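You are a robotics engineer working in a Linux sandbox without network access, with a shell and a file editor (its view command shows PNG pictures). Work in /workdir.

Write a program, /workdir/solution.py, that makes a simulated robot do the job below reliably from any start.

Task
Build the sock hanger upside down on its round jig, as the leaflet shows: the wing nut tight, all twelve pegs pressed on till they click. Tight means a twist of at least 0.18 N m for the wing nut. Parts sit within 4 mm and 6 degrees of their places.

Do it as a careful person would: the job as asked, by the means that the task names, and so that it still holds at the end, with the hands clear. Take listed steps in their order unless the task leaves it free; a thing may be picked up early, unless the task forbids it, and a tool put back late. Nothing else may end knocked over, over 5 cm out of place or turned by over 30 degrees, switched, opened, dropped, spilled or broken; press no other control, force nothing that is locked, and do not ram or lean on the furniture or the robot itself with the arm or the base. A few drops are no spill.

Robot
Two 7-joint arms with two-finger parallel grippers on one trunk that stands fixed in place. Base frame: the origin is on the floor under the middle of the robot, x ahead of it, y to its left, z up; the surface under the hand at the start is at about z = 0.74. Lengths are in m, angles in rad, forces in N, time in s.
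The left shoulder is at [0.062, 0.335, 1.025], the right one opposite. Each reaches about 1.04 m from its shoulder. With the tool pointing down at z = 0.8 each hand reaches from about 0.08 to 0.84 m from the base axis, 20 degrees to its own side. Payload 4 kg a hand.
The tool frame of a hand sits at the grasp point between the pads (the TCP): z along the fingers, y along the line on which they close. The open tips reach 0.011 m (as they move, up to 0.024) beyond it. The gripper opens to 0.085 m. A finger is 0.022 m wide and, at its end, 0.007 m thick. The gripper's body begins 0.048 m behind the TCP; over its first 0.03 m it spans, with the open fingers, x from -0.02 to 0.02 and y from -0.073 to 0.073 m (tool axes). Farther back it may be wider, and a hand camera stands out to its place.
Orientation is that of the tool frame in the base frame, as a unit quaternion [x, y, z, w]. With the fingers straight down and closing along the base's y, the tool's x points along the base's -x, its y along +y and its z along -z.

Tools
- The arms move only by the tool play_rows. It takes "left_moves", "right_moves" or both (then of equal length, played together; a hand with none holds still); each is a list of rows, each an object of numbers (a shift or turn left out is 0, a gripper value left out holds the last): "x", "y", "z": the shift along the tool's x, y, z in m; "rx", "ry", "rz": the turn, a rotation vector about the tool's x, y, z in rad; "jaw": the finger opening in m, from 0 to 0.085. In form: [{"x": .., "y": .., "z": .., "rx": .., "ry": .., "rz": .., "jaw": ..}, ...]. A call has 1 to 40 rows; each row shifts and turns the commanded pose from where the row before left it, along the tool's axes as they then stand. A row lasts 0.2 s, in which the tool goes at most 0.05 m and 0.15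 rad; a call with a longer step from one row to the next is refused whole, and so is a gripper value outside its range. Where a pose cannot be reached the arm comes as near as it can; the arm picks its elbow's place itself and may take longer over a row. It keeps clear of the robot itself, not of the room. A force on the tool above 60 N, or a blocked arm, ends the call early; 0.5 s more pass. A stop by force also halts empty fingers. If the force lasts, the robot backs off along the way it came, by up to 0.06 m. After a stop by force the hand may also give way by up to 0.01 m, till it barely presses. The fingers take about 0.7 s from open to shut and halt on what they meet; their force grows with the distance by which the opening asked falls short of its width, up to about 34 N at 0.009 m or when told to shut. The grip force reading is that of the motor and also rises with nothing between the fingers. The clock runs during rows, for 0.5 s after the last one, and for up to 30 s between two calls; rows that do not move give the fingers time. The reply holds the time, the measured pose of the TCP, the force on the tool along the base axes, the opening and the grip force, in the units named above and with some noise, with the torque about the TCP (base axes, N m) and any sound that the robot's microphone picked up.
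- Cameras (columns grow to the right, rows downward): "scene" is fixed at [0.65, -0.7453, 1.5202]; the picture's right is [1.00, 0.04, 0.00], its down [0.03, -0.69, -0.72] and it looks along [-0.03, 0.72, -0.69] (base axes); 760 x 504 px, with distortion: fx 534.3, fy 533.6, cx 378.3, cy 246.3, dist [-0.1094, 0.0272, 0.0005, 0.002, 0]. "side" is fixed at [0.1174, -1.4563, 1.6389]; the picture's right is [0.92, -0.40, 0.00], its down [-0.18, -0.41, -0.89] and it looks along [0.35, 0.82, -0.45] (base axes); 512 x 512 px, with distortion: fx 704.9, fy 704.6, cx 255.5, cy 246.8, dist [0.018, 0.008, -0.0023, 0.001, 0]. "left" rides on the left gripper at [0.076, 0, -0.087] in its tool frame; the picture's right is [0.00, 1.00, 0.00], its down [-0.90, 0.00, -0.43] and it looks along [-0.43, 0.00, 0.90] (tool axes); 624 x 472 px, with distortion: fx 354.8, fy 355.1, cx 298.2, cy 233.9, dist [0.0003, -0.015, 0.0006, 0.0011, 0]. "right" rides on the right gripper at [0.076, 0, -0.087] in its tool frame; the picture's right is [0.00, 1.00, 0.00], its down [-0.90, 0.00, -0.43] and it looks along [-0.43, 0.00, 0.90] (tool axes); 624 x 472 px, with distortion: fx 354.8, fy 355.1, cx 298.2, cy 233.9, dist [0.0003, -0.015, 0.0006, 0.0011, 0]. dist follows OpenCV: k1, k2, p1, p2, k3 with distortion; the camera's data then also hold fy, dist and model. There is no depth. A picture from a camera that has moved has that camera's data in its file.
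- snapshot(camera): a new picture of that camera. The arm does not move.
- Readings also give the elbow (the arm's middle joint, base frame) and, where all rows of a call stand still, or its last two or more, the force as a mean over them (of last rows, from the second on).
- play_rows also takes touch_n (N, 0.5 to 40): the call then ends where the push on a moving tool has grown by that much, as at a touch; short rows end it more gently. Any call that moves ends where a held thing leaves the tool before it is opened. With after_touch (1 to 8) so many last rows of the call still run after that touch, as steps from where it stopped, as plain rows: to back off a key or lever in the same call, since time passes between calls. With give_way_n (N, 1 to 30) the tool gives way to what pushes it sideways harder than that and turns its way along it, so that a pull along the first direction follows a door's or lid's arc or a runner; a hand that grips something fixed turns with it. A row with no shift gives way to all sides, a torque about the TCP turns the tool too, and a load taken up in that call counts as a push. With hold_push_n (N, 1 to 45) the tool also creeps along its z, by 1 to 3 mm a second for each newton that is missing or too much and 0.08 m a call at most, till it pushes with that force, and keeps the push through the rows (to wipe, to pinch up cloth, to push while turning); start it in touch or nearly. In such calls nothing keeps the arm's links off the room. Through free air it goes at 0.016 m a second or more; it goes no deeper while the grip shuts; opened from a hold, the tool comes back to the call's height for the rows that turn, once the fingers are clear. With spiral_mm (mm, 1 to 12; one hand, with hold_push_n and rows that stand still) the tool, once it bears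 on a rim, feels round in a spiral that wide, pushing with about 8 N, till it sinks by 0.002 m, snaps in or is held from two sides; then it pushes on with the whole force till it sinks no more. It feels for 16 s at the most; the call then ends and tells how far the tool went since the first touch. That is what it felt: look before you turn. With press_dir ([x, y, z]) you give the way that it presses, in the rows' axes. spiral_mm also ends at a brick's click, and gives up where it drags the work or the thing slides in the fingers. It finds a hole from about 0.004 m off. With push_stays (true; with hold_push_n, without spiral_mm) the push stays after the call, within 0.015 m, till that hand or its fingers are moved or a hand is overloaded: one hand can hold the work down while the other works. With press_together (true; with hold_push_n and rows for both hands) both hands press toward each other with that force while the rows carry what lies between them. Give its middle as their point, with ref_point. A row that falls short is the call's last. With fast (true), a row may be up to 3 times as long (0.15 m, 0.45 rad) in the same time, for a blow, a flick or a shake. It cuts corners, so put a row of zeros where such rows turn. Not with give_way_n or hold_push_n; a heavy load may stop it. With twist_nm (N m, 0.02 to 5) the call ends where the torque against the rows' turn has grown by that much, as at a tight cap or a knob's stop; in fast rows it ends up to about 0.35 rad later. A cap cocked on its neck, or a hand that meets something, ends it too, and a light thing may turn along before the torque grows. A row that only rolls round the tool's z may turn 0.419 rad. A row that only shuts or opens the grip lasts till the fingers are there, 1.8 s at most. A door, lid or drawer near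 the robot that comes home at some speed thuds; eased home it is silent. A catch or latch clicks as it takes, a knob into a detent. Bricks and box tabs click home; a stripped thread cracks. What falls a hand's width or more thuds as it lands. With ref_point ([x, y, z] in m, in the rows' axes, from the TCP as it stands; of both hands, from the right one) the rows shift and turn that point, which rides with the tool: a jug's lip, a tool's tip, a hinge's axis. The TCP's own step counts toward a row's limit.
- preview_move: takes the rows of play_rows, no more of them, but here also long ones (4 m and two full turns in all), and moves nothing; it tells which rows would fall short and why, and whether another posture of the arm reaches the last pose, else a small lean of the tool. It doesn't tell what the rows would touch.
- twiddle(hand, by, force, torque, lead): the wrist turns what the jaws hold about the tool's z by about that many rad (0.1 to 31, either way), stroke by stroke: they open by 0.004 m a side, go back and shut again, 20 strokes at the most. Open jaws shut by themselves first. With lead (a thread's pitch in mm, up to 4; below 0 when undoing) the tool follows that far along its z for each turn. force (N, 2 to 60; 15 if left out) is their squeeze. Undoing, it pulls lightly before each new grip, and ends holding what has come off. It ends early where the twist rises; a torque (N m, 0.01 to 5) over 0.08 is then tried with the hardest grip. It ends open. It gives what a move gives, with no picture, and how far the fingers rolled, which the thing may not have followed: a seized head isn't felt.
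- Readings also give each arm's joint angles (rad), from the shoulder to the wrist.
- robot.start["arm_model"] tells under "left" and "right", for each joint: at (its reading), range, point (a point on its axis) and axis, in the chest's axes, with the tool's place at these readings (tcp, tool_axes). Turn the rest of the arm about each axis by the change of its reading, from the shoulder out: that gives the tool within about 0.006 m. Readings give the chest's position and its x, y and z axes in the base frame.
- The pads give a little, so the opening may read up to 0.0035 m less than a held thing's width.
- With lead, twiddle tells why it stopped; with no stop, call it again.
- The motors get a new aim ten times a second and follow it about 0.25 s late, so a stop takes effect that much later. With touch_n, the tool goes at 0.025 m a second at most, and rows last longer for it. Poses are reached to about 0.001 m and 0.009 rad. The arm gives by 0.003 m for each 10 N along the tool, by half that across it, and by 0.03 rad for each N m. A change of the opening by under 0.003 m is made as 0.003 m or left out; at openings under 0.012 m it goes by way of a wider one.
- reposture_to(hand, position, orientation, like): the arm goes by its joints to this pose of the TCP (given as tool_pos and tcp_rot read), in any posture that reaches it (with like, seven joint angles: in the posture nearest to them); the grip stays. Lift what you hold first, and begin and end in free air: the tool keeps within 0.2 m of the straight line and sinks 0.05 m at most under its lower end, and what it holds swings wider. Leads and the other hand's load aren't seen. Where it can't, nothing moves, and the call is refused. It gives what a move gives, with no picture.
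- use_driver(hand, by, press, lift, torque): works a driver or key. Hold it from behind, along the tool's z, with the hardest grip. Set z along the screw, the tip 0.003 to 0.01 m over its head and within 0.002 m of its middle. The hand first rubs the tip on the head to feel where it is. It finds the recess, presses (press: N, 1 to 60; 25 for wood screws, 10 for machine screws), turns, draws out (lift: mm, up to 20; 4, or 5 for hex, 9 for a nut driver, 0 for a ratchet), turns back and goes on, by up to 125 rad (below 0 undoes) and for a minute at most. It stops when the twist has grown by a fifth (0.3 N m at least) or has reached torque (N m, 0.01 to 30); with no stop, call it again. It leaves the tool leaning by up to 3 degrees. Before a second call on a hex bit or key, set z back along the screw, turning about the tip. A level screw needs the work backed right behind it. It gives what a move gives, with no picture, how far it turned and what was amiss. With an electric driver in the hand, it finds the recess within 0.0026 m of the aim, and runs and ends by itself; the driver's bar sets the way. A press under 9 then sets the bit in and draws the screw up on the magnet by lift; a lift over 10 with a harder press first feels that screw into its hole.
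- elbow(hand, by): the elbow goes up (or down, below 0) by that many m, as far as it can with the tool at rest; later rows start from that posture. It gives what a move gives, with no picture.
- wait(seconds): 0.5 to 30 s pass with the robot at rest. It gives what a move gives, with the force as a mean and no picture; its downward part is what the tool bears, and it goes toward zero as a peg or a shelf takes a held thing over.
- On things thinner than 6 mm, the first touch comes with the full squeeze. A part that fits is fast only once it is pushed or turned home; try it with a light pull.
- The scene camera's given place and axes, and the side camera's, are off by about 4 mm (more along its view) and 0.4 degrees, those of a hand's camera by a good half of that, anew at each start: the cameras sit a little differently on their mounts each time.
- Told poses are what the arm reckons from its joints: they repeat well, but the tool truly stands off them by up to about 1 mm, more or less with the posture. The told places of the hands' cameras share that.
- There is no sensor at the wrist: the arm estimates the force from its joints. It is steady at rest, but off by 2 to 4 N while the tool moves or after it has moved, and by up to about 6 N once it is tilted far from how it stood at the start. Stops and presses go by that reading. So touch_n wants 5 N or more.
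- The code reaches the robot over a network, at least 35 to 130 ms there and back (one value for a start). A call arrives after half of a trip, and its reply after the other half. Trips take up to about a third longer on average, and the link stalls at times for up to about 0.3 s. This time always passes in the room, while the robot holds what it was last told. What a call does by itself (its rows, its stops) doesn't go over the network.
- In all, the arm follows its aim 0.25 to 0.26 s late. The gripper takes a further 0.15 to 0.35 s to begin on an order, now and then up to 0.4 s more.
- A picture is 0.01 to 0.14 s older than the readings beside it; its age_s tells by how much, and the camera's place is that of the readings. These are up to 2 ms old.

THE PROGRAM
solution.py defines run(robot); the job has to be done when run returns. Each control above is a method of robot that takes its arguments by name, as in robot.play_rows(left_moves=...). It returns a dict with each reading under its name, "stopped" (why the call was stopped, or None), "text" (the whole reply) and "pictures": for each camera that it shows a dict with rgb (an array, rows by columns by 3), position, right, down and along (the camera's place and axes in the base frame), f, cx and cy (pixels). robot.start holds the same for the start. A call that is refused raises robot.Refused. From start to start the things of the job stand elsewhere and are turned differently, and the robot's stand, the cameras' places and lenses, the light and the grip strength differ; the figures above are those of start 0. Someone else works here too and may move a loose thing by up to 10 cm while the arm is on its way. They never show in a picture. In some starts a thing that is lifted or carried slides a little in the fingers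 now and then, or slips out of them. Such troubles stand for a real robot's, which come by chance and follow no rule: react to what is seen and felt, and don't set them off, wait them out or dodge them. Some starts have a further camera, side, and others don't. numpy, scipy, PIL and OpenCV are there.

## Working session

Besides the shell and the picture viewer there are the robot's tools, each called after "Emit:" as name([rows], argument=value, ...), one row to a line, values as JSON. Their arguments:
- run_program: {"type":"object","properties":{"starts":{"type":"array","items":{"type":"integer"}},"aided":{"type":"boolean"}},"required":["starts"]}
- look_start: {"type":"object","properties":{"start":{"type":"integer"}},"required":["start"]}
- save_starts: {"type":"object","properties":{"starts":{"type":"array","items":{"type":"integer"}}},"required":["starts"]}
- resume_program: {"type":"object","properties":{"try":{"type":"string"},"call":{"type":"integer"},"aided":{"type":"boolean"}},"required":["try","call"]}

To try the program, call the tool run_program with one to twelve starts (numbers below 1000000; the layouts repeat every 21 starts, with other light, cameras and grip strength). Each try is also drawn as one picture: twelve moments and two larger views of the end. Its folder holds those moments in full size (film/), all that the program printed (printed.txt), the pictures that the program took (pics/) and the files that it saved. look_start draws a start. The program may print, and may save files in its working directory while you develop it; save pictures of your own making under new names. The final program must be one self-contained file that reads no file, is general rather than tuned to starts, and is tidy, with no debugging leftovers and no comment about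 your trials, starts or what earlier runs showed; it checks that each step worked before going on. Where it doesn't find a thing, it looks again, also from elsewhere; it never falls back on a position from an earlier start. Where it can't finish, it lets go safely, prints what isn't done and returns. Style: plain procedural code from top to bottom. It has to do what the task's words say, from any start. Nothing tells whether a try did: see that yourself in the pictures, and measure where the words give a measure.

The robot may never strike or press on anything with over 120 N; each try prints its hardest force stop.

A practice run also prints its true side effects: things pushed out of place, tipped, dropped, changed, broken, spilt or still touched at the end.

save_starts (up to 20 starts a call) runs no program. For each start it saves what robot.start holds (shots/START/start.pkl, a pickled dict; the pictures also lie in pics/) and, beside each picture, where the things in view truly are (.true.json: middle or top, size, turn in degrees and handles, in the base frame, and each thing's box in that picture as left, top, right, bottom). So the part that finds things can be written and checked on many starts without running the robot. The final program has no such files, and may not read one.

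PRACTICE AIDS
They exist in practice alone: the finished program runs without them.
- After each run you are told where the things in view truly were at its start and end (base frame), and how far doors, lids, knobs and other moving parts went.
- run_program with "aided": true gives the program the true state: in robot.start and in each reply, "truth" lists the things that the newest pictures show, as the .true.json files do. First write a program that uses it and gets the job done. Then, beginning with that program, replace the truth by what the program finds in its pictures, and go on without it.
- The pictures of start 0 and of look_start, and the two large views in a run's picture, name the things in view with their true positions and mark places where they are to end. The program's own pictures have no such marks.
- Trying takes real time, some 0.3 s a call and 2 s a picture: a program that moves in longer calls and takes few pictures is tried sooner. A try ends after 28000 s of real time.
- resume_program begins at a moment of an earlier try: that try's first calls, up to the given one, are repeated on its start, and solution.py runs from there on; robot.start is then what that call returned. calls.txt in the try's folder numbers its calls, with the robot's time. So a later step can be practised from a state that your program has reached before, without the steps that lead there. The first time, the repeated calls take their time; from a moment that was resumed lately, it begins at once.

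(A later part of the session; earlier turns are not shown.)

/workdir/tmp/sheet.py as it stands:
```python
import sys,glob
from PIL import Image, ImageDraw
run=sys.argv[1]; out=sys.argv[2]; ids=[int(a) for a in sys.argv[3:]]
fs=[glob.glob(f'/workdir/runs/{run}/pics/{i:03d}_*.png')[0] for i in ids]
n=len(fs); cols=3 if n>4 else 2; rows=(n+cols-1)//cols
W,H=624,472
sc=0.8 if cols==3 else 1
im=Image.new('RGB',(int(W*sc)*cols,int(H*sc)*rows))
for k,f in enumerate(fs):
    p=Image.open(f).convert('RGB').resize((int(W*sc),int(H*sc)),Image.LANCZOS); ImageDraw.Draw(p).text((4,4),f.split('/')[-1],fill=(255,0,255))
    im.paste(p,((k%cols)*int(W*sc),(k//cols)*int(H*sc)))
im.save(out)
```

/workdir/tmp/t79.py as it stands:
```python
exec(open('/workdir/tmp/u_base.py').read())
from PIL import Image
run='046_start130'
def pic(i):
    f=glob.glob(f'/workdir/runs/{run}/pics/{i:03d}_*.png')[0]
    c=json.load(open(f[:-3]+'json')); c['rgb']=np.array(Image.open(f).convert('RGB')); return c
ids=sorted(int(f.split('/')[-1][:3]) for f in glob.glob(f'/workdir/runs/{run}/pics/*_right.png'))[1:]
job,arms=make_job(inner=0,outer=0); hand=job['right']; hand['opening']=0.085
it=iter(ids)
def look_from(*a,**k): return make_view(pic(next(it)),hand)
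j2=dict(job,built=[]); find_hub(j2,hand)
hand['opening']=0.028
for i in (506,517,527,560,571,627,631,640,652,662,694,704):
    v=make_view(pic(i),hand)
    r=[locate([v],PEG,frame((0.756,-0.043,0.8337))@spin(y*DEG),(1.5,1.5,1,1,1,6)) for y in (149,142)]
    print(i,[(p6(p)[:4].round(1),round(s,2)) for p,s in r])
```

View /workdir/tmp/s1.png

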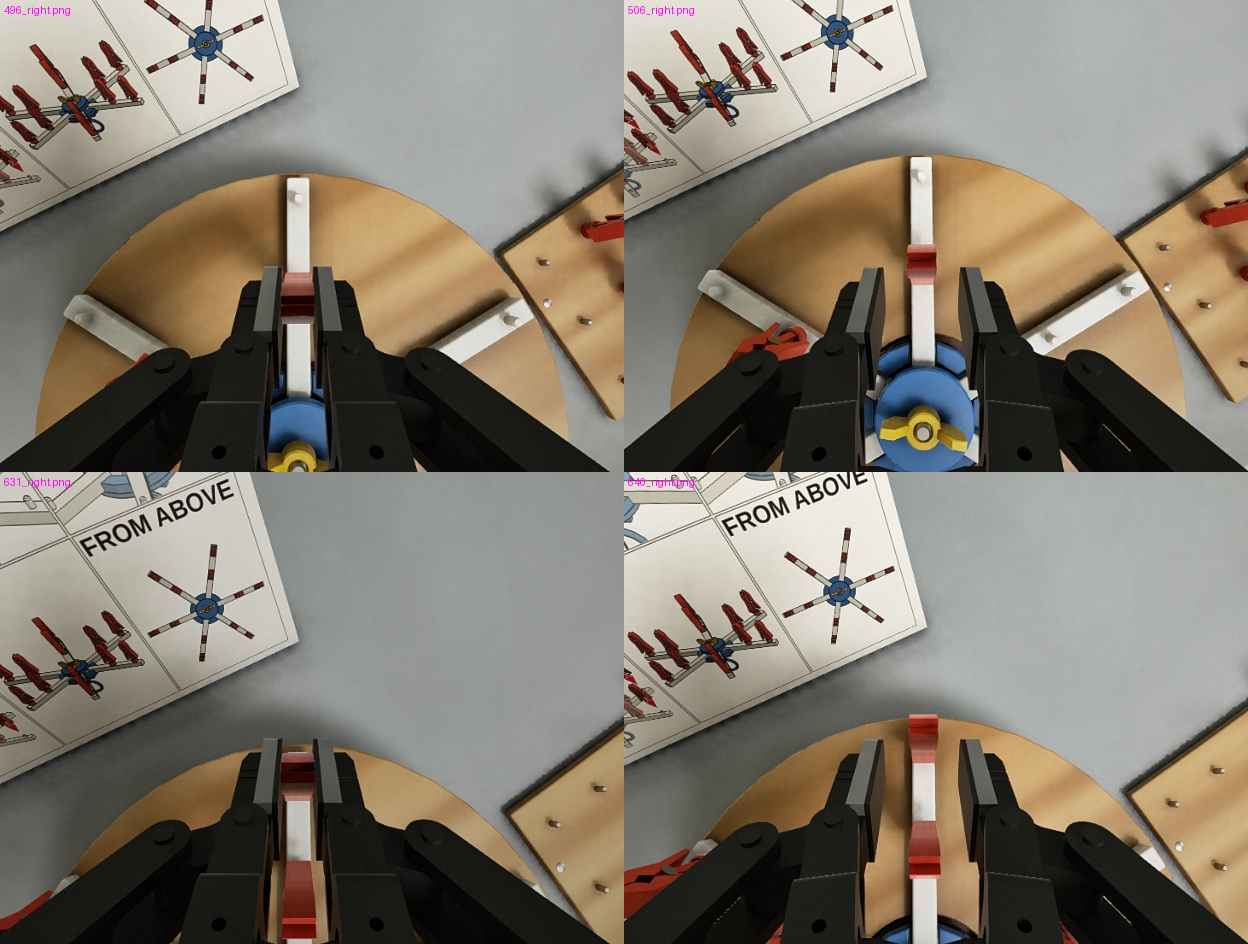

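```bash
cd /workdir && python tmp/sheet.py 046_start130 tmp/s1.png 642 652 664 673 675 682 684 694 704; sed -i 's/for i in (506.*/for i in (640,642,654,664,673,675,682,684,696):/' tmp/t79.py; python tmp/t79.py; sed -n '587,650p' runs/046_start130/calls.txt | awk '{printf "%s %s %s; ",$1,$2,substr($4,1,4)}'
```

```text
640 [(array([756.5, -42.6, 834.1, 148.3]), np.float64(0.96)), (array([756.6, -42.5, 834.1, 148.1]), np.float64(0.96))]
642 [(array([756. , -43. , 833.7, 149. ]), np.float64(0.0)), (array([756. , -43. , 833.7, 142. ]), np.float64(0.0))]
654 [(array([756. , -43. , 833.7, 149. ]), np.float64(0.0)), (array([756. , -43. , 833.7, 142. ]), np.float64(0.0))]
664 [(array([756. , -43. , 833.7, 149. ]), np.float64(0.0)), (array([756. , -43. , 833.7, 142. ]), np.float64(0.0))]
673 [(array([756.5, -41.4, 834.2, 142.6]), np.float64(0.86)), (array([756.5, -41.4, 834.1, 142.1]), np.float64(0.78))]
675 [(array([756.6, -41.5, 834. , 141.2]), np.float64(0.86)), (array([756.6, -41.5, 834. , 140.8]), np.float64(0.84))]
682 [(array([756.9, -40.8, 834.2, 141.4]), np.float64(0.86)), (array([756.9, -40.8, 834.2, 141.1]), np.float64(0.84))]
684 [(array([756. , -43. , 833.7, 149. ]), np.float64(0.0)), (array([756. , -43. , 833.7, 142. ]), np.float64(0.0))]
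696 [(array([756. , -43. , 833.7, 149. ]), np.float64(0.0)), (array([756. , -43. , 833.7, 142. ]), np.float64(0.0))]
587 1111.2 snap; 588 1115.6 play; 589 1115.7 snap; 590 1117.0 play; 591 1119.2 play; 592 1120.3 play; 593 1121.7 play; 594 1123.2 play; 595 1124.8 play; 596 1128.0 play; 597 1132.0 play; 598 1132.2 snap; 599 1134.7 play; 600 1134.8 snap; 601 1136.7 play; 602 1136.7 snap; 603 1139.2 play; 604 1140.6 play; 605 1141.8 play; 606 1143.1 play; 607 1144.3 play; 608 1144.3 snap; 609 1150.3 play; 610 1150.4 snap; 611 1151.7 play; 612 1153.9 play; 613 1155.1 play; 614 1156.4 play; 615 1158.0 play; 616 1159.8 play; 617 1161.2 play; 618 1164.0 play; 619 1164.0 snap; 620 1166.2 play; 621 1166.3 snap; 622 1168.9 play; 623 1170.2 play; 624 1171.6 play; 625 1173.0 play; 626 1174.2 play; 627 1175.3 play; 628 1175.4 snap; 629 1179.1 play; 630 1179.1 snap; 631 1180.4 play; 632 1182.6 play; 633 1183.8 play; 634 1185.1 play; 635 1186.7 play; 636 1189.0 play; 637 1192.2 play; 638 1195.6 play; 639 1195.8 snap; 640 1198.0 play; 641 1198.1 snap; 642 1200.6 play; 643 1202.0 play; 644 1203.3 play; 645 1204.7 play; 646 1206.0 play; 647 1207.3 play; 648 1208.5 play; 649 1208.5 snap; 650 1212.5 play; 
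```

View /workdir/tmp/s1.png

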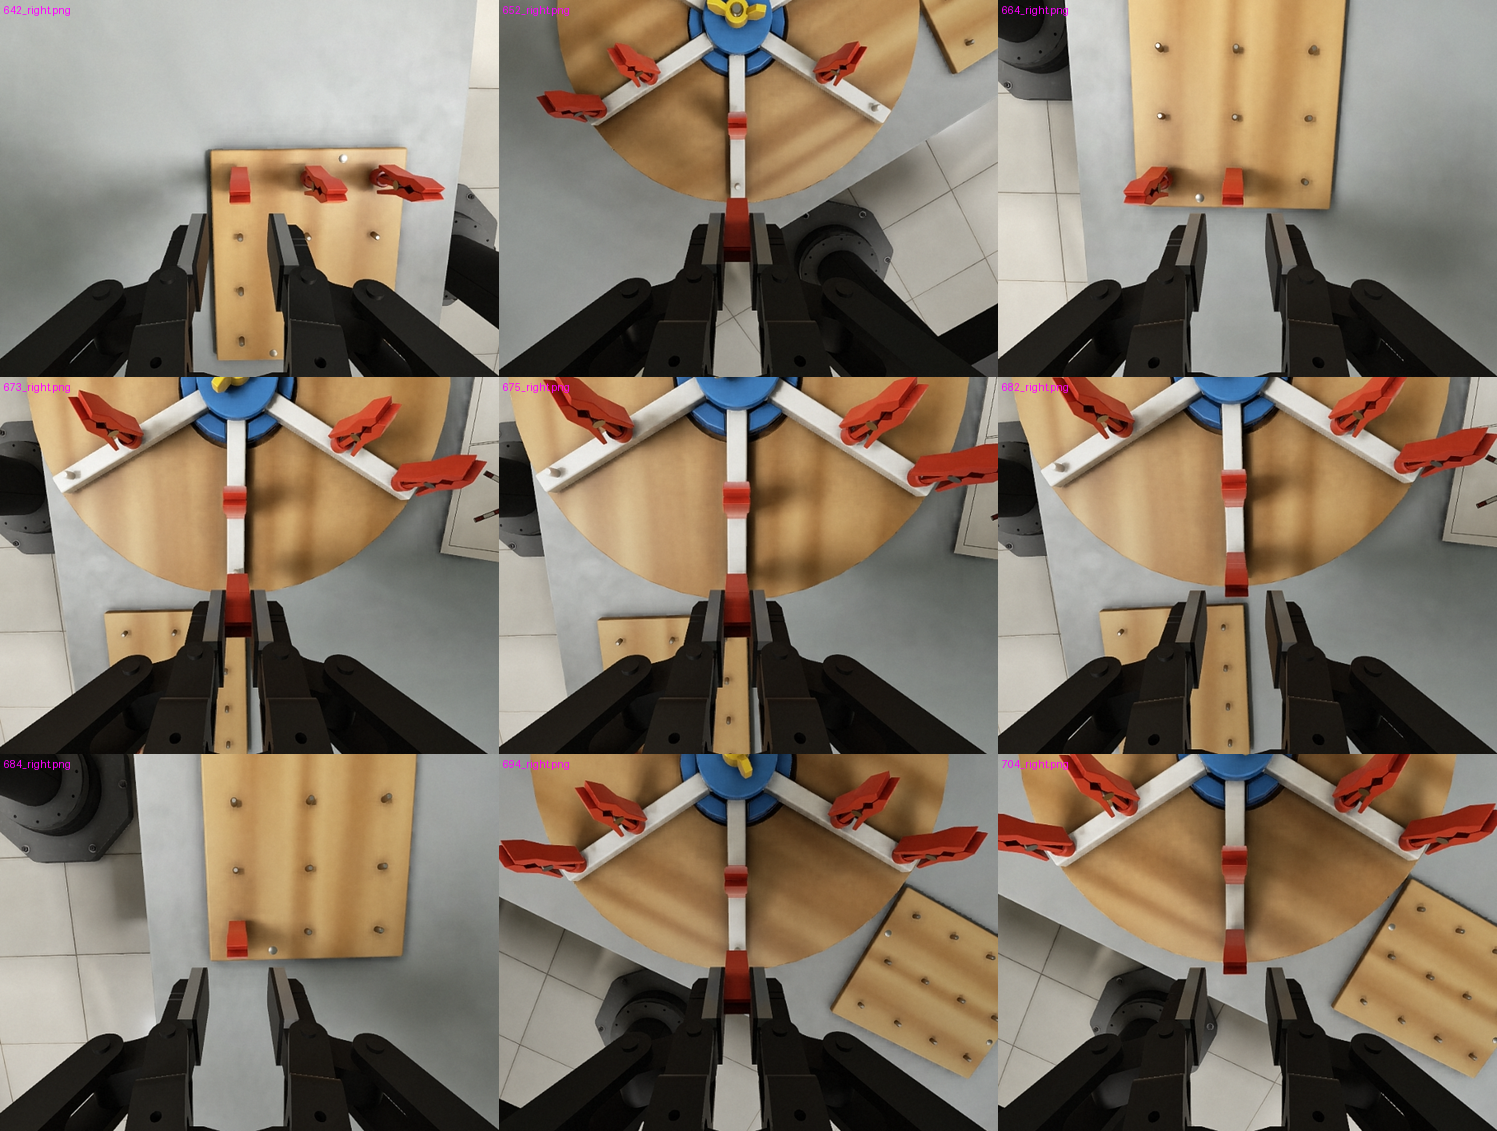

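```bash
cd /workdir && cmp solution.py tmp/solution_046.py && echo same && wc -l src/*.py solution.py && cat src/h_job.py
```

```text
same
   163 src/a_base.py
   143 src/b_models.py
   229 src/c_vision.py
   191 src/d_motion.py
   235 src/e_find.py
   227 src/f_plan.py
   190 src/g_handle.py
   263 src/h_job.py
    92 src/z_debug.py
  1641 solution.py
  3374 total


# ---------------------------------------------------------------- the steps of the leaflet

NUT_SEAT = ARM_HEIGHT + COVER_HEIGHT
THREAD = 7.5 * MM
WING_CLEARANCE = 0.056
TWIST = 0.35
EASE = 0.45
ON_BOLT = (1.5, 1.5, 1.5, 0.3, 0.3, 10)
GIVE_WAY = 0.6 * MM  # for each newton of side force on a peg


def is_in_place(job, hand, place):
    """Whether the part that the hand has just let go is seen in its place; in doubt, it looks from elsewhere too."""
    part = place["part"]
    for swing in (None, -60, 60):
        view = look(job, hand) if swing is None else look_from(job, hand, where(job, place)[:3, 3], 0.2, swing * DEG)
        follow_hub(job, view, [(part["body"], where(job, place))])
        pose, share = locate([view], part, where(job, place), (1, 1, 1, 1, 1, 3), screening(built_bodies(job)))
        off = inv(where(job, place)) @ pose
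        if share > 0.35 and length(off[:3, 3]) < 3.5 * MM and length(rotvec_of(off)[:2]) < 4 * DEG:
            return True
    note_loss(job, where(job, place)[:3, 3])
    return False


def lower_into(job, hand, place):
    """Lowers the load over a pin or the bolt till it rests in its place, and lets go there."""
    top = ARM_HEIGHT if place["part"] is ARM else BOLT_TOP
    for _ in range(3):
        if not line_up(job, hand, place, top - place["seat"][2, 3] + 4 * MM):
            return False
        move(job, hand, raised(where(job, place), -MM) @ hand["load"]["grasp"], touch_n=TOUCH)
        if not still_holds(job, hand):
            return False
        sight(job, hand)
        aside, above, angle = off_place(job, hand, place)
        if aside < 2.5 * MM and above < 4 * MM and angle < 6 * DEG:
            let_go(job, hand)
            return True
    return False


def lay_in(job, hand, place):
    return lower_into(job, hand, place) and is_in_place(job, hand, place)


def nudge(job, hand, pose):
    """Closes the fingers on the end of an arm, pushes it gently to this pose, and opens them again."""
    holds = [grasp_at((98, 0, 6), 3, 0.0128, 0.05, yaw, pitch) for pitch in (-5, -15, -25, -35) for yaw in (0, 180)]
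    for tool in [pose @ hold["grasp"] for hold in holds if reaches(job, hand, pose @ hold["grasp"], None, EASY_REACH)][:1]:
        travel(job, hand, raised(tool, 0.025), 0.05)
        if not move(job, hand, tool, touch_n=TOUCH)["stopped"]:
            set_jaw(job, hand, 0.011)
            move(job, hand, tool, step=0.003, touch_n=TOUCH)
            set_jaw(job, hand, 0.05)


def straighten_arms(job, hand):
    """Turning the nut turns the hub a little under the arms; nudges them back in line, first one way and then the other.

    The whole hanger gives way within its play in the jig, so each nudge goes as much further as the last fell short.
    """
    look_over(job, hand)
    for sense in (1, -1):
        aims = {}
        for _ in range(5):
            askew = [(k, arm) for k, arm in enumerate(built(job, ARM)) if sense * yaw_of(arm["play"]) > 1.5 * DEG]
            if not askew:
                break
            for k, arm in askew:
                aim = aims.get(k, where(job, arm)) @ spin(-yaw_of(arm["play"]))
                aims[k] = where(job, arm) @ spin(np.clip(yaw_of(inv(where(job, arm)) @ aim), -9 * DEG, 9 * DEG))
                nudge(job, hand, aims[k])
            look_over(job, hand)


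def tighten(job, hand, idle):
    """Turns on in small steps till the twist, read at rest, stays well above the one asked for."""
    twists = [idle]
    while min(twists[-2:]) < idle + TWIST and len(twists) < 12:
        twists.append(play(job, hand, [{"rz": 0.1}] + [{"x": 0.0}] * 4)[hand["name"] + "_moment"][2])
    return min(twists[-2:]) >= idle + TWIST


def find_on_bolt(job, hand, nut):
    """The pose of the nut, last seen at this one, on the bolt; in doubt, the hand looks from elsewhere too. None if it is not there."""
    for swing in (None, -60, 60, 0):
        view = look(job, hand) if swing is None else look_from(job, hand, nut[:3, 3], 0.17, swing * DEG)
        follow_hub(job, view, [(NUT["body"], nut)])
        seeds = [frame(np.r_[centre[:2, 3], nut[2, 3]], (0, 0, yaw_of(nut) + turn * DEG))
                 for centre in (nut, job["hub"]) for turn in ((0, -25, 25) if swing is None else range(0, 180, 20))]
        pose, share = max((locate([view], NUT, seed, ON_BOLT) for seed in seeds), key=best_fit)
        if share > GOOD_FIT and off_centre(job, pose[:3, 3]) < 5 * MM:
            return pose
    return None


def screw_on(job, hand, place):
    """Sets the nut on the bolt and turns it, half a turn at a time, till it is tight.

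    Each stroke turns about a point halfway back to where the hub stood, so that the hub does not wander in the jig.
    When the nut first bears on the cover, it is eased a little while the arms are set straight.
    """
    home, grip_height = job["hub"][:3, 3], hand["load"]["grasp"][2, 3]
    start_yaw = bearing(hand, hand_pose(home, 0)) + 1.5 * np.pi
    place["seat"] = frame((NUT_SEAT + THREAD) * UP)
    place["seat"] = place["seat"] @ spin(start_yaw - split(where(job, place) @ hand["load"]["grasp"])[5])
    if not lower_into(job, hand, place) and hand["load"]:
        return False
    nut, idle_twists, straight, tight = where(job, place), [], False, False
    for _ in range(30):
        set_jaw(job, hand, WING_CLEARANCE)
        nut = find_on_bolt(job, hand, nut)
        if nut is None:
            note_loss(job, home if job["lost at"] is None else job["lost at"])
            return False
        height = nut[2, 3] - home[2] - NUT_SEAT
        if tight and height > 3 * MM:
            raise Stuck("the wing nut jams above the cover")
        if tight:
            place["seat"] = frame(NUT_SEAT * UP) @ spin(yaw_of(nut) - yaw_of(job["hub"]))
            return True
        yaw = nearest_turn(yaw_of(nut), start_yaw, np.pi)
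        grip = hand_pose(np.r_[(nut[:2, 3] + home[:2]) / 2, nut[2, 3] + grip_height], yaw)
        if length(hand["pose"][:3, 3] - grip[:3, 3]) > 0.04:
            travel(job, hand, raised(grip, 0.02), WING_CLEARANCE)
        roll(job, hand, wound_yaw(hand) - yaw)
        move(job, hand, grip)
        set_jaw(job, hand, 0.0)
        push = {"hold_push_n": 5} if height > THREAD - 1.5 * MM else {}
        reply = roll(job, hand, yaw - start_yaw + np.pi, twist_nm=0.35, **push)
        if not reply["stopped"]:
            idle_twists.append(reply[hand["name"] + "_moment"][2])
        elif straight:
            tight = tighten(job, hand, np.median(idle_twists or [0.1]))
        elif height < 3.5 * MM:
            roll(job, hand, -EASE)
            set_jaw(job, hand, WING_CLEARANCE)
            grip, straight = hand["pose"], True
            straighten_arms(job, hand)
            travel(job, hand, frame((job["hub"] - grip)[:3, 3] * (1, 1, 0)) @ grip, WING_CLEARANCE)
        nut = frame(nut[:3, 3], (0, 0, wound_yaw(hand)))
    raise Stuck("the wing nut does not run down its thread")


def clicked(job):
    return "snap" in job["heard"] or "click" in job["heard"]


def press(job, hand, place, shift):
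    """Presses the held peg down in steps, this far beside its place, till it clicks; then eases off.

    The arm bends under the push, so each step also sets the peg upright again and gives way to the side force.
    """
    start, aim, idle = hand["pose"], hand["pose"], hand["force"]
    steps = [shift - off_place(job, hand, place)[1] * UP] + [-0.005 * UP] * 16
    for step in steps:
        foot = frame((aim @ inv(hand["load"]["grasp"]))[:3, 3])
        righting = foot @ frame(rotvec=rotvec_of(start @ inv(hand["pose"])) * (1, 1, 0)) @ inv(foot)
        goal = frame(step + GIVE_WAY * (hand["force"] - idle) * (1, 1, 0)) @ righting @ aim
        stopped = play(job, hand, rows_through(aim, [goal], 0.004) + [{"x": 0.0}] * 2)["stopped"]
        aim = hand["pose"] if stopped else goal
        aside, above, _ = off_place(job, hand, place)
        if stopped or clicked(job) or hand["force"][2] - idle[2] > 52 or (aside > 6 * MM and above > 6 * MM) or above < -8 * MM:
            break
    play(job, hand, rows_through(aim, [hand["pose"]], 0.01) + [{"x": 0.0}] * 2)


def press_on(job, hand, place):
    """Presses the held peg on its stud till it clicks, and lets go. Where it does not, it tries a little to each side."""
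    job["heard"] = ""
    for x, y in [(0, 0), (0, 0), (1.5, 0), (-1.5, 0), (0, 1.5), (0, -1.5)]:
        if not line_up(job, hand, place, STUD_TOP - ARM_HEIGHT + 0.01):
            return False
        press(job, hand, place, np.array([x, y, 0]) * MM)
        if clicked(job):
            let_go(job, hand)
            return is_in_place(job, hand, place)
        move(job, hand, raised(hand["pose"], 0.02), step=0.004)
        if not still_holds(job, hand):
            return False
    return False


def fill(job, places, put_in):
    """Fetches a part for each of the places, the farthest first, and puts it in."""
    part, changes = places[0]["part"], 0
    for _ in range(len(places) + 8):
        hand = job["hand"]
        places.sort(key=lambda place: -length(apply(where(job, place), part["middle"]) - hand["shoulder"]))
        place = fetch(job, hand, places)
        if not place:
            if changes == 2:
                raise Stuck(f"no further {part['name']} was found where it can be picked up")
            change_hands(job)
            changes += 1
            continue
        easiest = min(like_poses(job, place), key=lambda pose: stretch(hand, pose @ hand["load"]["grasp"]))
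        place["seat"] = inv(where(job, place["on"])) @ easiest
        if put_in(job, hand, place):
            job["built"].append(place)
            places = without(places, place)
        else:
            if hand["load"]:
                give_back(job, hand)
            look_over(job, hand)
        if not places:
            return
    raise Stuck(f"the next {part['name']} does not go into its place")


def work_with(job, name):
    if job["hand"] is not job[name]:
        change_hands(job)
    return job["hand"]


def build(job):
    for name, parts in (("left", [ARM]), ("right", [PEG, COVER, NUT])):
        find_hub(job, work_with(job, name))
        survey(job, job["hand"], parts)
    job["board"] = [(BOARD_PATCH, frame(peg["pose"][:3, 3])) for peg in loose(job, PEG) if bottom_of(peg) > job["table"] + 5 * MM]
    work_with(job, "left")
    fill(job, [new_place(ARM, spin(k * 60 * DEG) @ frame((PIN_RADIUS, 0, 0))) for k in range(6)], lay_in)
    work_with(job, "right")
    fill(job, [new_place(COVER, frame(ARM_HEIGHT * UP))], lay_in)
    work_with(job, "right")
    fill(job, [new_place(NUT, frame((NUT_SEAT + THREAD) * UP))], screw_on)
    straighten_arms(job, work_with(job, "right"))
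    if any(abs(yaw_of(arm["play"])) > 3.5 * DEG for arm in built(job, ARM)):
        print("Not done: an arm could not be set straight on the hub.")
    job["ceiling"] = job["hub"][2, 3] + ARM_HEIGHT + PEG_HEIGHT + 0.008
    for stud in STUDS:
        work_with(job, "right")
        fill(job, [new_place(PEG, frame((stud, 0, ARM_HEIGHT)), arm) for arm in built(job, ARM)], press_on)


def new_job(robot):
    job = {"robot": robot, "table": 0.74, "ceiling": 0.9, "loose": [], "built": [], "board": [], "heard": "",
           "lost at": None, "tried": []}
    for name in ("left", "right"):
        model = robot.start["arm_model"][name]
        job[name] = {"name": name, "load": None, "mount error": np.eye(4), "model": model,
                     "shoulder": np.array(robot.start["chest position"]) + np.array(model["point"][0]) * (1, 1, 0),
                     "roll sense": -np.sign(np.dot(model["axis"][6], model["tool_axes"][2]))}
    job["hand"] = job["left"]
    take_readings(job, robot.start)
    return job


def run(robot):
    job = new_job(robot)
    try:
        build(job)
    except (Stuck, robot.Refused) as trouble:
        undone = [f"{part['count'] - len(built(job, part))} x {part['name']}"
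                  for part in (ARM, COVER, NUT, PEG) if len(built(job, part)) < part["count"]]
        print(f"Stopped, because {trouble}. Not fitted: {', '.join(undone)}.")
        if still_holds(job, job["hand"]):
            give_back(job, job["hand"])
    park(job, job["hand"])
```

```bash
cd /workdir && cat src/a_base.py src/d_motion.py
```

```text
"""Builds the sock hanger on its jig: six arms, the cover, the wing nut, then the inner and the outer pegs.

Every part is found in the hand cameras' pictures by fitting its shape to the edges seen there.
Poses are 4 x 4 matrices in the base frame; lengths are in m, except that shapes are drawn in mm.
"""
import contextlib
import functools
import itertools

import cv2
import numpy as np
from scipy.ndimage import minimum_filter1d
from scipy.spatial.transform import Rotation

MM = 0.001
DEG = np.pi / 180
UP = np.array([0.0, 0.0, 1.0])


# ---------------------------------------------------------------- frames

def frame(position=(0, 0, 0), rotvec=(0, 0, 0)):
    pose = np.eye(4)
    pose[:3, :3] = cv2.Rodrigues(np.array(rotvec, float))[0]
    pose[:3, 3] = position
    return pose


def spin(angle):
    return frame(rotvec=(0, 0, angle))


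def raised(pose, height):
    return frame(height * UP) @ pose


def inv(pose):
    back = np.eye(4)
    back[:3, :3] = pose[:3, :3].T
    back[:3, 3] = -pose[:3, :3].T @ pose[:3, 3]
    return back


def apply(pose, points):
    return np.asarray(points, float) @ pose[:3, :3].T + pose[:3, 3]


def rotvec_of(pose):
    return Rotation.from_matrix(pose[:3, :3]).as_rotvec()


def length(vectors):
    return np.linalg.norm(vectors, axis=-1)


def unit(vectors):
    return vectors / np.maximum(length(vectors), 1e-12)[..., None]


def azimuth(vector):
    return np.arctan2(vector[1], vector[0])


def level_way(angle):
    return np.array([np.cos(angle), np.sin(angle), 0.0])


def yaw_of(pose):
    return azimuth(pose[:3, 0])


def is_upright(pose, within=18 * DEG):
    return pose[2, 2] > np.cos(within)


def without(items, item):
    return [other for other in items if other is not item]


def nearest_turn(angle, wanted, period=2 * np.pi):
    return angle + period * np.round((wanted - angle) / period)


# ---------------------------------------------------------------- shapes

def circle(radius, x=0.0, y=0.0, corners=16):
    angles = 2 * np.pi * np.arange(corners) / corners
    return np.stack([x + radius * np.cos(angles), y + radius * np.sin(angles)], 1)


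def turned(outline, angle):
    return np.array(outline, float) @ spin(angle)[:2, :2].T


def loop(outline, z):
    return [(x, y, z) for x, y in list(outline) + [outline[0]]]


def prism(outline, low, high, top=None):
    return np.array([loop(outline, low)[:-1], loop(outline if top is None else top, high)[:-1]], float)


def box(x0, x1, y0, y1, low, high):
    return prism([(x0, y0), (x1, y0), (x1, y1), (x0, y1)], low, high)


def plate(profile, half_thickness, side=1):
    """A flat solid drawn in the x-z plane, mirrored in x where side is -1."""
    return prism(profile, -half_thickness, half_thickness)[..., [0, 2, 1]] * (side, 1, 1)


def shape(solids=(), lines=()):
    """A body made of convex solids (two rings of corners each) and of lines that show on it."""
    corners, edges, sides, planes, starts, marks = [], [], [], [], [], []
    for solid in solids:
        count, first, face = solid.shape[1], len(corners), len(planes)
        low, high = solid * MM
        normals = np.r_[np.cross(np.roll(low, -1, 0) - high, np.roll(high, -1, 0) - low),
                        [np.cross(ring, np.roll(ring, -1, 0)).sum(0) for ring in (low, high)]]
        anchors = np.r_[low, low[:1], high[:1]]
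        normals = unit(normals * np.sign(((anchors - solid.mean((0, 1)) * MM) * normals).sum(1))[:, None])
        starts.append(face)
        planes += list(np.c_[normals, -(normals * anchors).sum(1)])
        corners += list(low) + list(high)
        for i in range(count):
            j = (i + 1) % count
            edges += [(first + i, first + j), (first + count + i, first + count + j), (first + j, first + count + j)]
            sides += [(face + i, face + count), (face + i, face + count + 1), (face + i, face + j)]
    dots = [np.linspace(corners[a], corners[b], int(length(corners[a] - corners[b]) / (6 * MM)) + 2) for a, b in edges]
    dots += [solid.mean((0, 1))[None] * MM for solid in solids]
    for line in lines:
        marks += [(len(corners) + i, len(corners) + i + 1) for i in range(len(line) - 1)]
        corners += list(np.array(line, float) * MM)
    return {"solids": [solid.reshape(-1, 3) * MM for solid in solids], "corners": np.array(corners),
            "edges": np.array(edges, int).reshape(-1, 2), "sides": np.array(sides, int).reshape(-1, 2),
            "planes": np.array(planes).reshape(-1, 4), "starts": np.array(starts, int),
            "marks": np.array(marks, int).reshape(-1, 2),
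            "dots": np.unique(np.concatenate(dots + [np.zeros((0, 3))]).round(5), axis=0)}


def first_hit(body, eye, points):
    """Where the rays from the eye to the points first meet the body, as a share of their length."""
    if not body["solids"] or not len(points):
        return np.full(len(points), np.inf)
    normals = body["planes"][:, :3]
    rate = (points - eye) @ normals.T
    share = -(normals @ eye + body["planes"][:, 3]) / np.where(np.abs(rate) < 1e-12, 1e-12, rate)
    enter = np.maximum.reduceat(np.where(rate <= -1e-12, share, 0), body["starts"], axis=1)
    leave = np.minimum.reduceat(np.where(rate > -1e-12, share, np.inf), body["starts"], axis=1)
    return np.where(enter < leave, enter, np.inf).min(1)


def gap_between(body, pose, other, other_pose, enough=0.02):
    """The free space between two bodies, counted up to enough; below zero where they overlap."""
    gap = enough
    for solid, dots, relative in ((body, other["dots"], inv(pose) @ other_pose),
                                  (other, body["dots"], inv(other_pose) @ pose)):
        dots = apply(relative, dots)
        dots = dots[((dots > solid["corners"].min(0) - enough) & (dots < solid["corners"].max(0) + enough)).all(1)]
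        if len(dots):
            heights = dots @ solid["planes"][:, :3].T + solid["planes"][:, 3]
            gap = min(gap, np.maximum.reduceat(heights, solid["starts"], axis=1).min())
    return gap


# ---------------------------------------------------------------- moving a hand

DOWNWARD = np.diag([-1.0, 1.0, -1.0, 1.0])
WRIST = (0, 0, -0.3095)
UPPER_ARM, FOREARM = 0.42, 0.3145
SHORT_REACH, EASY_REACH, FULL_REACH = 0.28, 0.724, 0.7315
LEFTMOST_WRIST, LEFTMOST_ELBOW = 0.63, 0.56  # a wall runs along the table's left edge


class Stuck(Exception):
    """The job cannot go on."""


def hand_pose(position, yaw, pitch=0.0):
    """Fingers down, the camera looking along yaw; a positive pitch leans the wrist to the camera's side."""
    return frame(position, (0, 0, yaw)) @ frame(rotvec=(0, -pitch, 0)) @ DOWNWARD


def split(pose):
    """A tool pose as six numbers that blend well: position, lean about x and y, and yaw."""
    lean = unit(np.cross(UP, -pose[:3, 2])) * np.arccos(np.clip(-pose[2, 2], -1, 1))
    return np.r_[pose[:3, 3], lean[:2], yaw_of(frame(rotvec=-lean) @ pose @ DOWNWARD)]


def join(numbers):
    return frame(numbers[:3], (*numbers[3:5], 0)) @ spin(numbers[5]) @ DOWNWARD


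def blend(start, goal, turn=None, step=0.04):
    """Poses from start to goal, a row apart; turn is the change of yaw, the short way if left out."""
    first, last = split(start), split(goal)
    last[5] = nearest_turn(last[5], first[5] + (turn or 0))
    change = last - first
    count = int(max(length(change[:3]) / step, (length(change[3:5]) + abs(change[5])) / 0.14)) + 1
    return [join(first + change * k / count) for k in range(1, count + 1)]


def stretch(hand, pose):
    return length(apply(pose, WRIST) - hand["shoulder"])


def bearing(hand, pose):
    return azimuth(apply(pose, WRIST) - hand["shoulder"])


def outward_lean(hand, pose):
    """The angle by which the wrist leans away from the shoulder; below zero, the fingers point away from it."""
    return np.arcsin(-pose[:3, 2] @ level_way(bearing(hand, pose)))


def elbow_for(hand, pose):
    """About where the elbow goes: the arm bends in the plane in which the tool leans."""
    out = apply(pose, WRIST) - hand["shoulder"]
    along = min((UPPER_ARM ** 2 - FOREARM ** 2 + out @ out) / (2 * length(out)), UPPER_ARM)
    aside = np.sqrt(UPPER_ARM ** 2 - along ** 2)
    return hand["shoulder"] + along * unit(out) + aside * unit(np.cross(np.cross(pose[:3, 2], out), out))


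def within_reach(hand, pose):
    """The pose, shifted level as far as it takes to keep the wrist off the wall and where the arm can bring it."""
    wrist = apply(pose, WRIST)
    out = np.minimum(wrist, (np.inf, LEFTMOST_WRIST, np.inf)) - hand["shoulder"]
    span = np.clip(length(out[:2]), *np.sqrt(np.maximum(np.square([SHORT_REACH, FULL_REACH]) - out[2] ** 2, 0.04)))
    return frame((hand["shoulder"] + span * level_way(azimuth(out)) - wrist) * (1, 1, 0)) @ pose


def take_readings(job, reply):
    for name in ("left", "right"):
        job[name].update(pose=frame(reply[name + "_tool_pos"], Rotation.from_quat(reply[name + "_tcp_rot"]).as_rotvec()),
                         opening=reply[name + "_opening"], joints=np.array(reply[name + "_joint angles"]),
                         force=np.array(reply[name + "_force"]), elbow=np.array(reply[name + "_elbow"]))
    job["heard"] += "".join(line for line in reply.get("text", "").splitlines() if line.startswith("heard"))
    return reply


def play(job, hand, rows, **options):
    for start in range(0, len(rows), 40):
        reply = take_readings(job, job["robot"].play_rows(**{hand["name"] + "_moves": rows[start:start + 40]}, **options))
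        if reply["stopped"]:
            break
    return reply


def rows_through(start, poses, step=0.045):
    rows = []
    for goal in poses:
        for pose in blend(start, goal, step=step):
            change = inv(start) @ pose
            rows.append(dict(zip(("x", "y", "z", "rx", "ry", "rz"), np.r_[change[:3, 3], rotvec_of(change)].tolist())))
            start = pose
    return rows


def move(job, hand, *poses, jaw=None, step=0.045, **options):
    """Takes the tool through the poses and lets it come to rest."""
    rows = rows_through(hand["pose"], poses, step) + [{"x": 0.0}] * 2
    if jaw is not None:
        rows[0]["jaw"] = jaw
    return play(job, hand, rows, **options)


def set_jaw(job, hand, opening):
    return play(job, hand, [{"jaw": opening}])


def wound_yaw(hand):
    """The tool's yaw, with whole turns counted as the last joint is wound."""
    return nearest_turn(split(hand["pose"])[5], bearing(hand, hand["pose"]) + np.pi + hand["roll sense"] * hand["joints"][6])


def roll(job, hand, angle, step=0.4, **options):
    """Turns the tool about its own axis, clockwise as seen from above."""
    count = int(abs(angle) / step) + 1
    return play(job, hand, [{"rz": angle / count}] * count + [{"x": 0.0}], **options)


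def carry_lift(job, pose, load):
    """How far the tool has to rise for the fingers and their load to pass over everything."""
    points = [(x, y, 0.025) for x in (-0.012, 0.012) for y in (-0.05, 0.05)] + [(0.1, 0, -0.08)]
    if load:
        points = np.r_[points, apply(inv(load["grasp"]), load["part"]["body"]["corners"])]
    return max(0.0, job["ceiling"] - apply(pose, points)[:, 2].min())


def way_across(job, hand, goal):
    """Poses over everything, from above the hand to above the goal, turning the way that the last joint's range allows."""
    turn = nearest_turn(split(goal)[5], bearing(hand, goal) + np.pi) - wound_yaw(hand)
    start, end = (raised(pose, carry_lift(job, pose, hand["load"])) for pose in (hand["pose"], goal))
    return [within_reach(hand, raised(pose, carry_lift(job, pose, hand["load"]))) for pose in [start] + blend(start, end, turn)]


def pose_at(job, hand, joints):
    """The tool's pose at these joint angles."""
    model, pose = hand["model"], frame(job["robot"].start["chest position"])
    for point, axis, change in zip(model["point"], model["axis"], joints - model["at"]):
        pose = pose @ frame(point, change * np.array(axis)) @ inv(frame(point))
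    return pose @ frame(model["tcp"], rotvec_of(np.transpose(model["tool_axes"])))


def turn_wrist_back(job, hand):
    """Where the wrist has flipped over, lifts the hand and takes the arm back to its first posture. False if it has not."""
    if hand["joints"][5] > -0.6:
        return False
    move(job, hand, within_reach(hand, raised(hand["pose"], carry_lift(job, hand["pose"], hand["load"]) + 0.05)))
    for joints in np.linspace(hand["joints"] * (1, 0.7, 1, 1, 1, 1, 0.9), hand["model"]["at"][:6] + [0], 8):
        pose = pose_at(job, hand, joints)
        with contextlib.suppress(job["robot"].Refused):
            take_readings(job, job["robot"].reposture_to(hand=hand["name"], position=pose[:3, 3].tolist(), like=joints.tolist(),
                                                         orientation=Rotation.from_matrix(pose[:3, :3]).as_quat().tolist()))
    return True


def keep_elbow_up(job, hand):
    """Raises the elbow where it has drifted outward, toward the room."""
    outward = np.sign(hand["shoulder"][1]) * level_way(bearing(hand, hand["pose"]) + 90 * DEG)
    if (hand["elbow"] - hand["shoulder"]) @ outward > 0.13:
        with contextlib.suppress(job["robot"].Refused):
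            take_readings(job, job["robot"].elbow(hand=hand["name"], by=0.2))


def travel(job, hand, goal, jaw):
    """Takes the empty hand up, across and down to the goal."""
    keep_elbow_up(job, hand)
    move(job, hand, *way_across(job, hand, goal), within_reach(hand, goal), jaw=jaw)
    if turn_wrist_back(job, hand):
        move(job, hand, *way_across(job, hand, goal), within_reach(hand, goal))


def park(job, hand):
    travel(job, hand, hand_pose(hand["shoulder"] * (1, 1.2, 1) + (0.36, 0, 0.03), np.pi), OPEN)


def change_hands(job):
    """Parks the hand that is at work and gives the work to the other one."""
    park(job, job["hand"])
    job["hand"] = job["left"] if job["hand"] is job["right"] else job["right"]


def look(job, hand):
    view = make_view(job["robot"].snapshot(camera=hand["name"])["pictures"][hand["name"]], hand)
    hand["pose"] = view["tool"]
    return view


def look_from(job, hand, target, distance, swing=0.0, pitch=-22 * DEG, lean=0.0):
    """A picture with the target in the part of the view that the fingers leave free; lean takes it from the side."""
    pose = hand_pose(target, azimuth(hand["shoulder"] - target) + swing, pitch) @ frame(rotvec=(lean, 0, 0))
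    travel(job, hand, pose @ frame(-MOUNT[:3, 3] - distance * np.array([-0.24, 0, 0.97])), OPEN)
    return look(job, hand)
```

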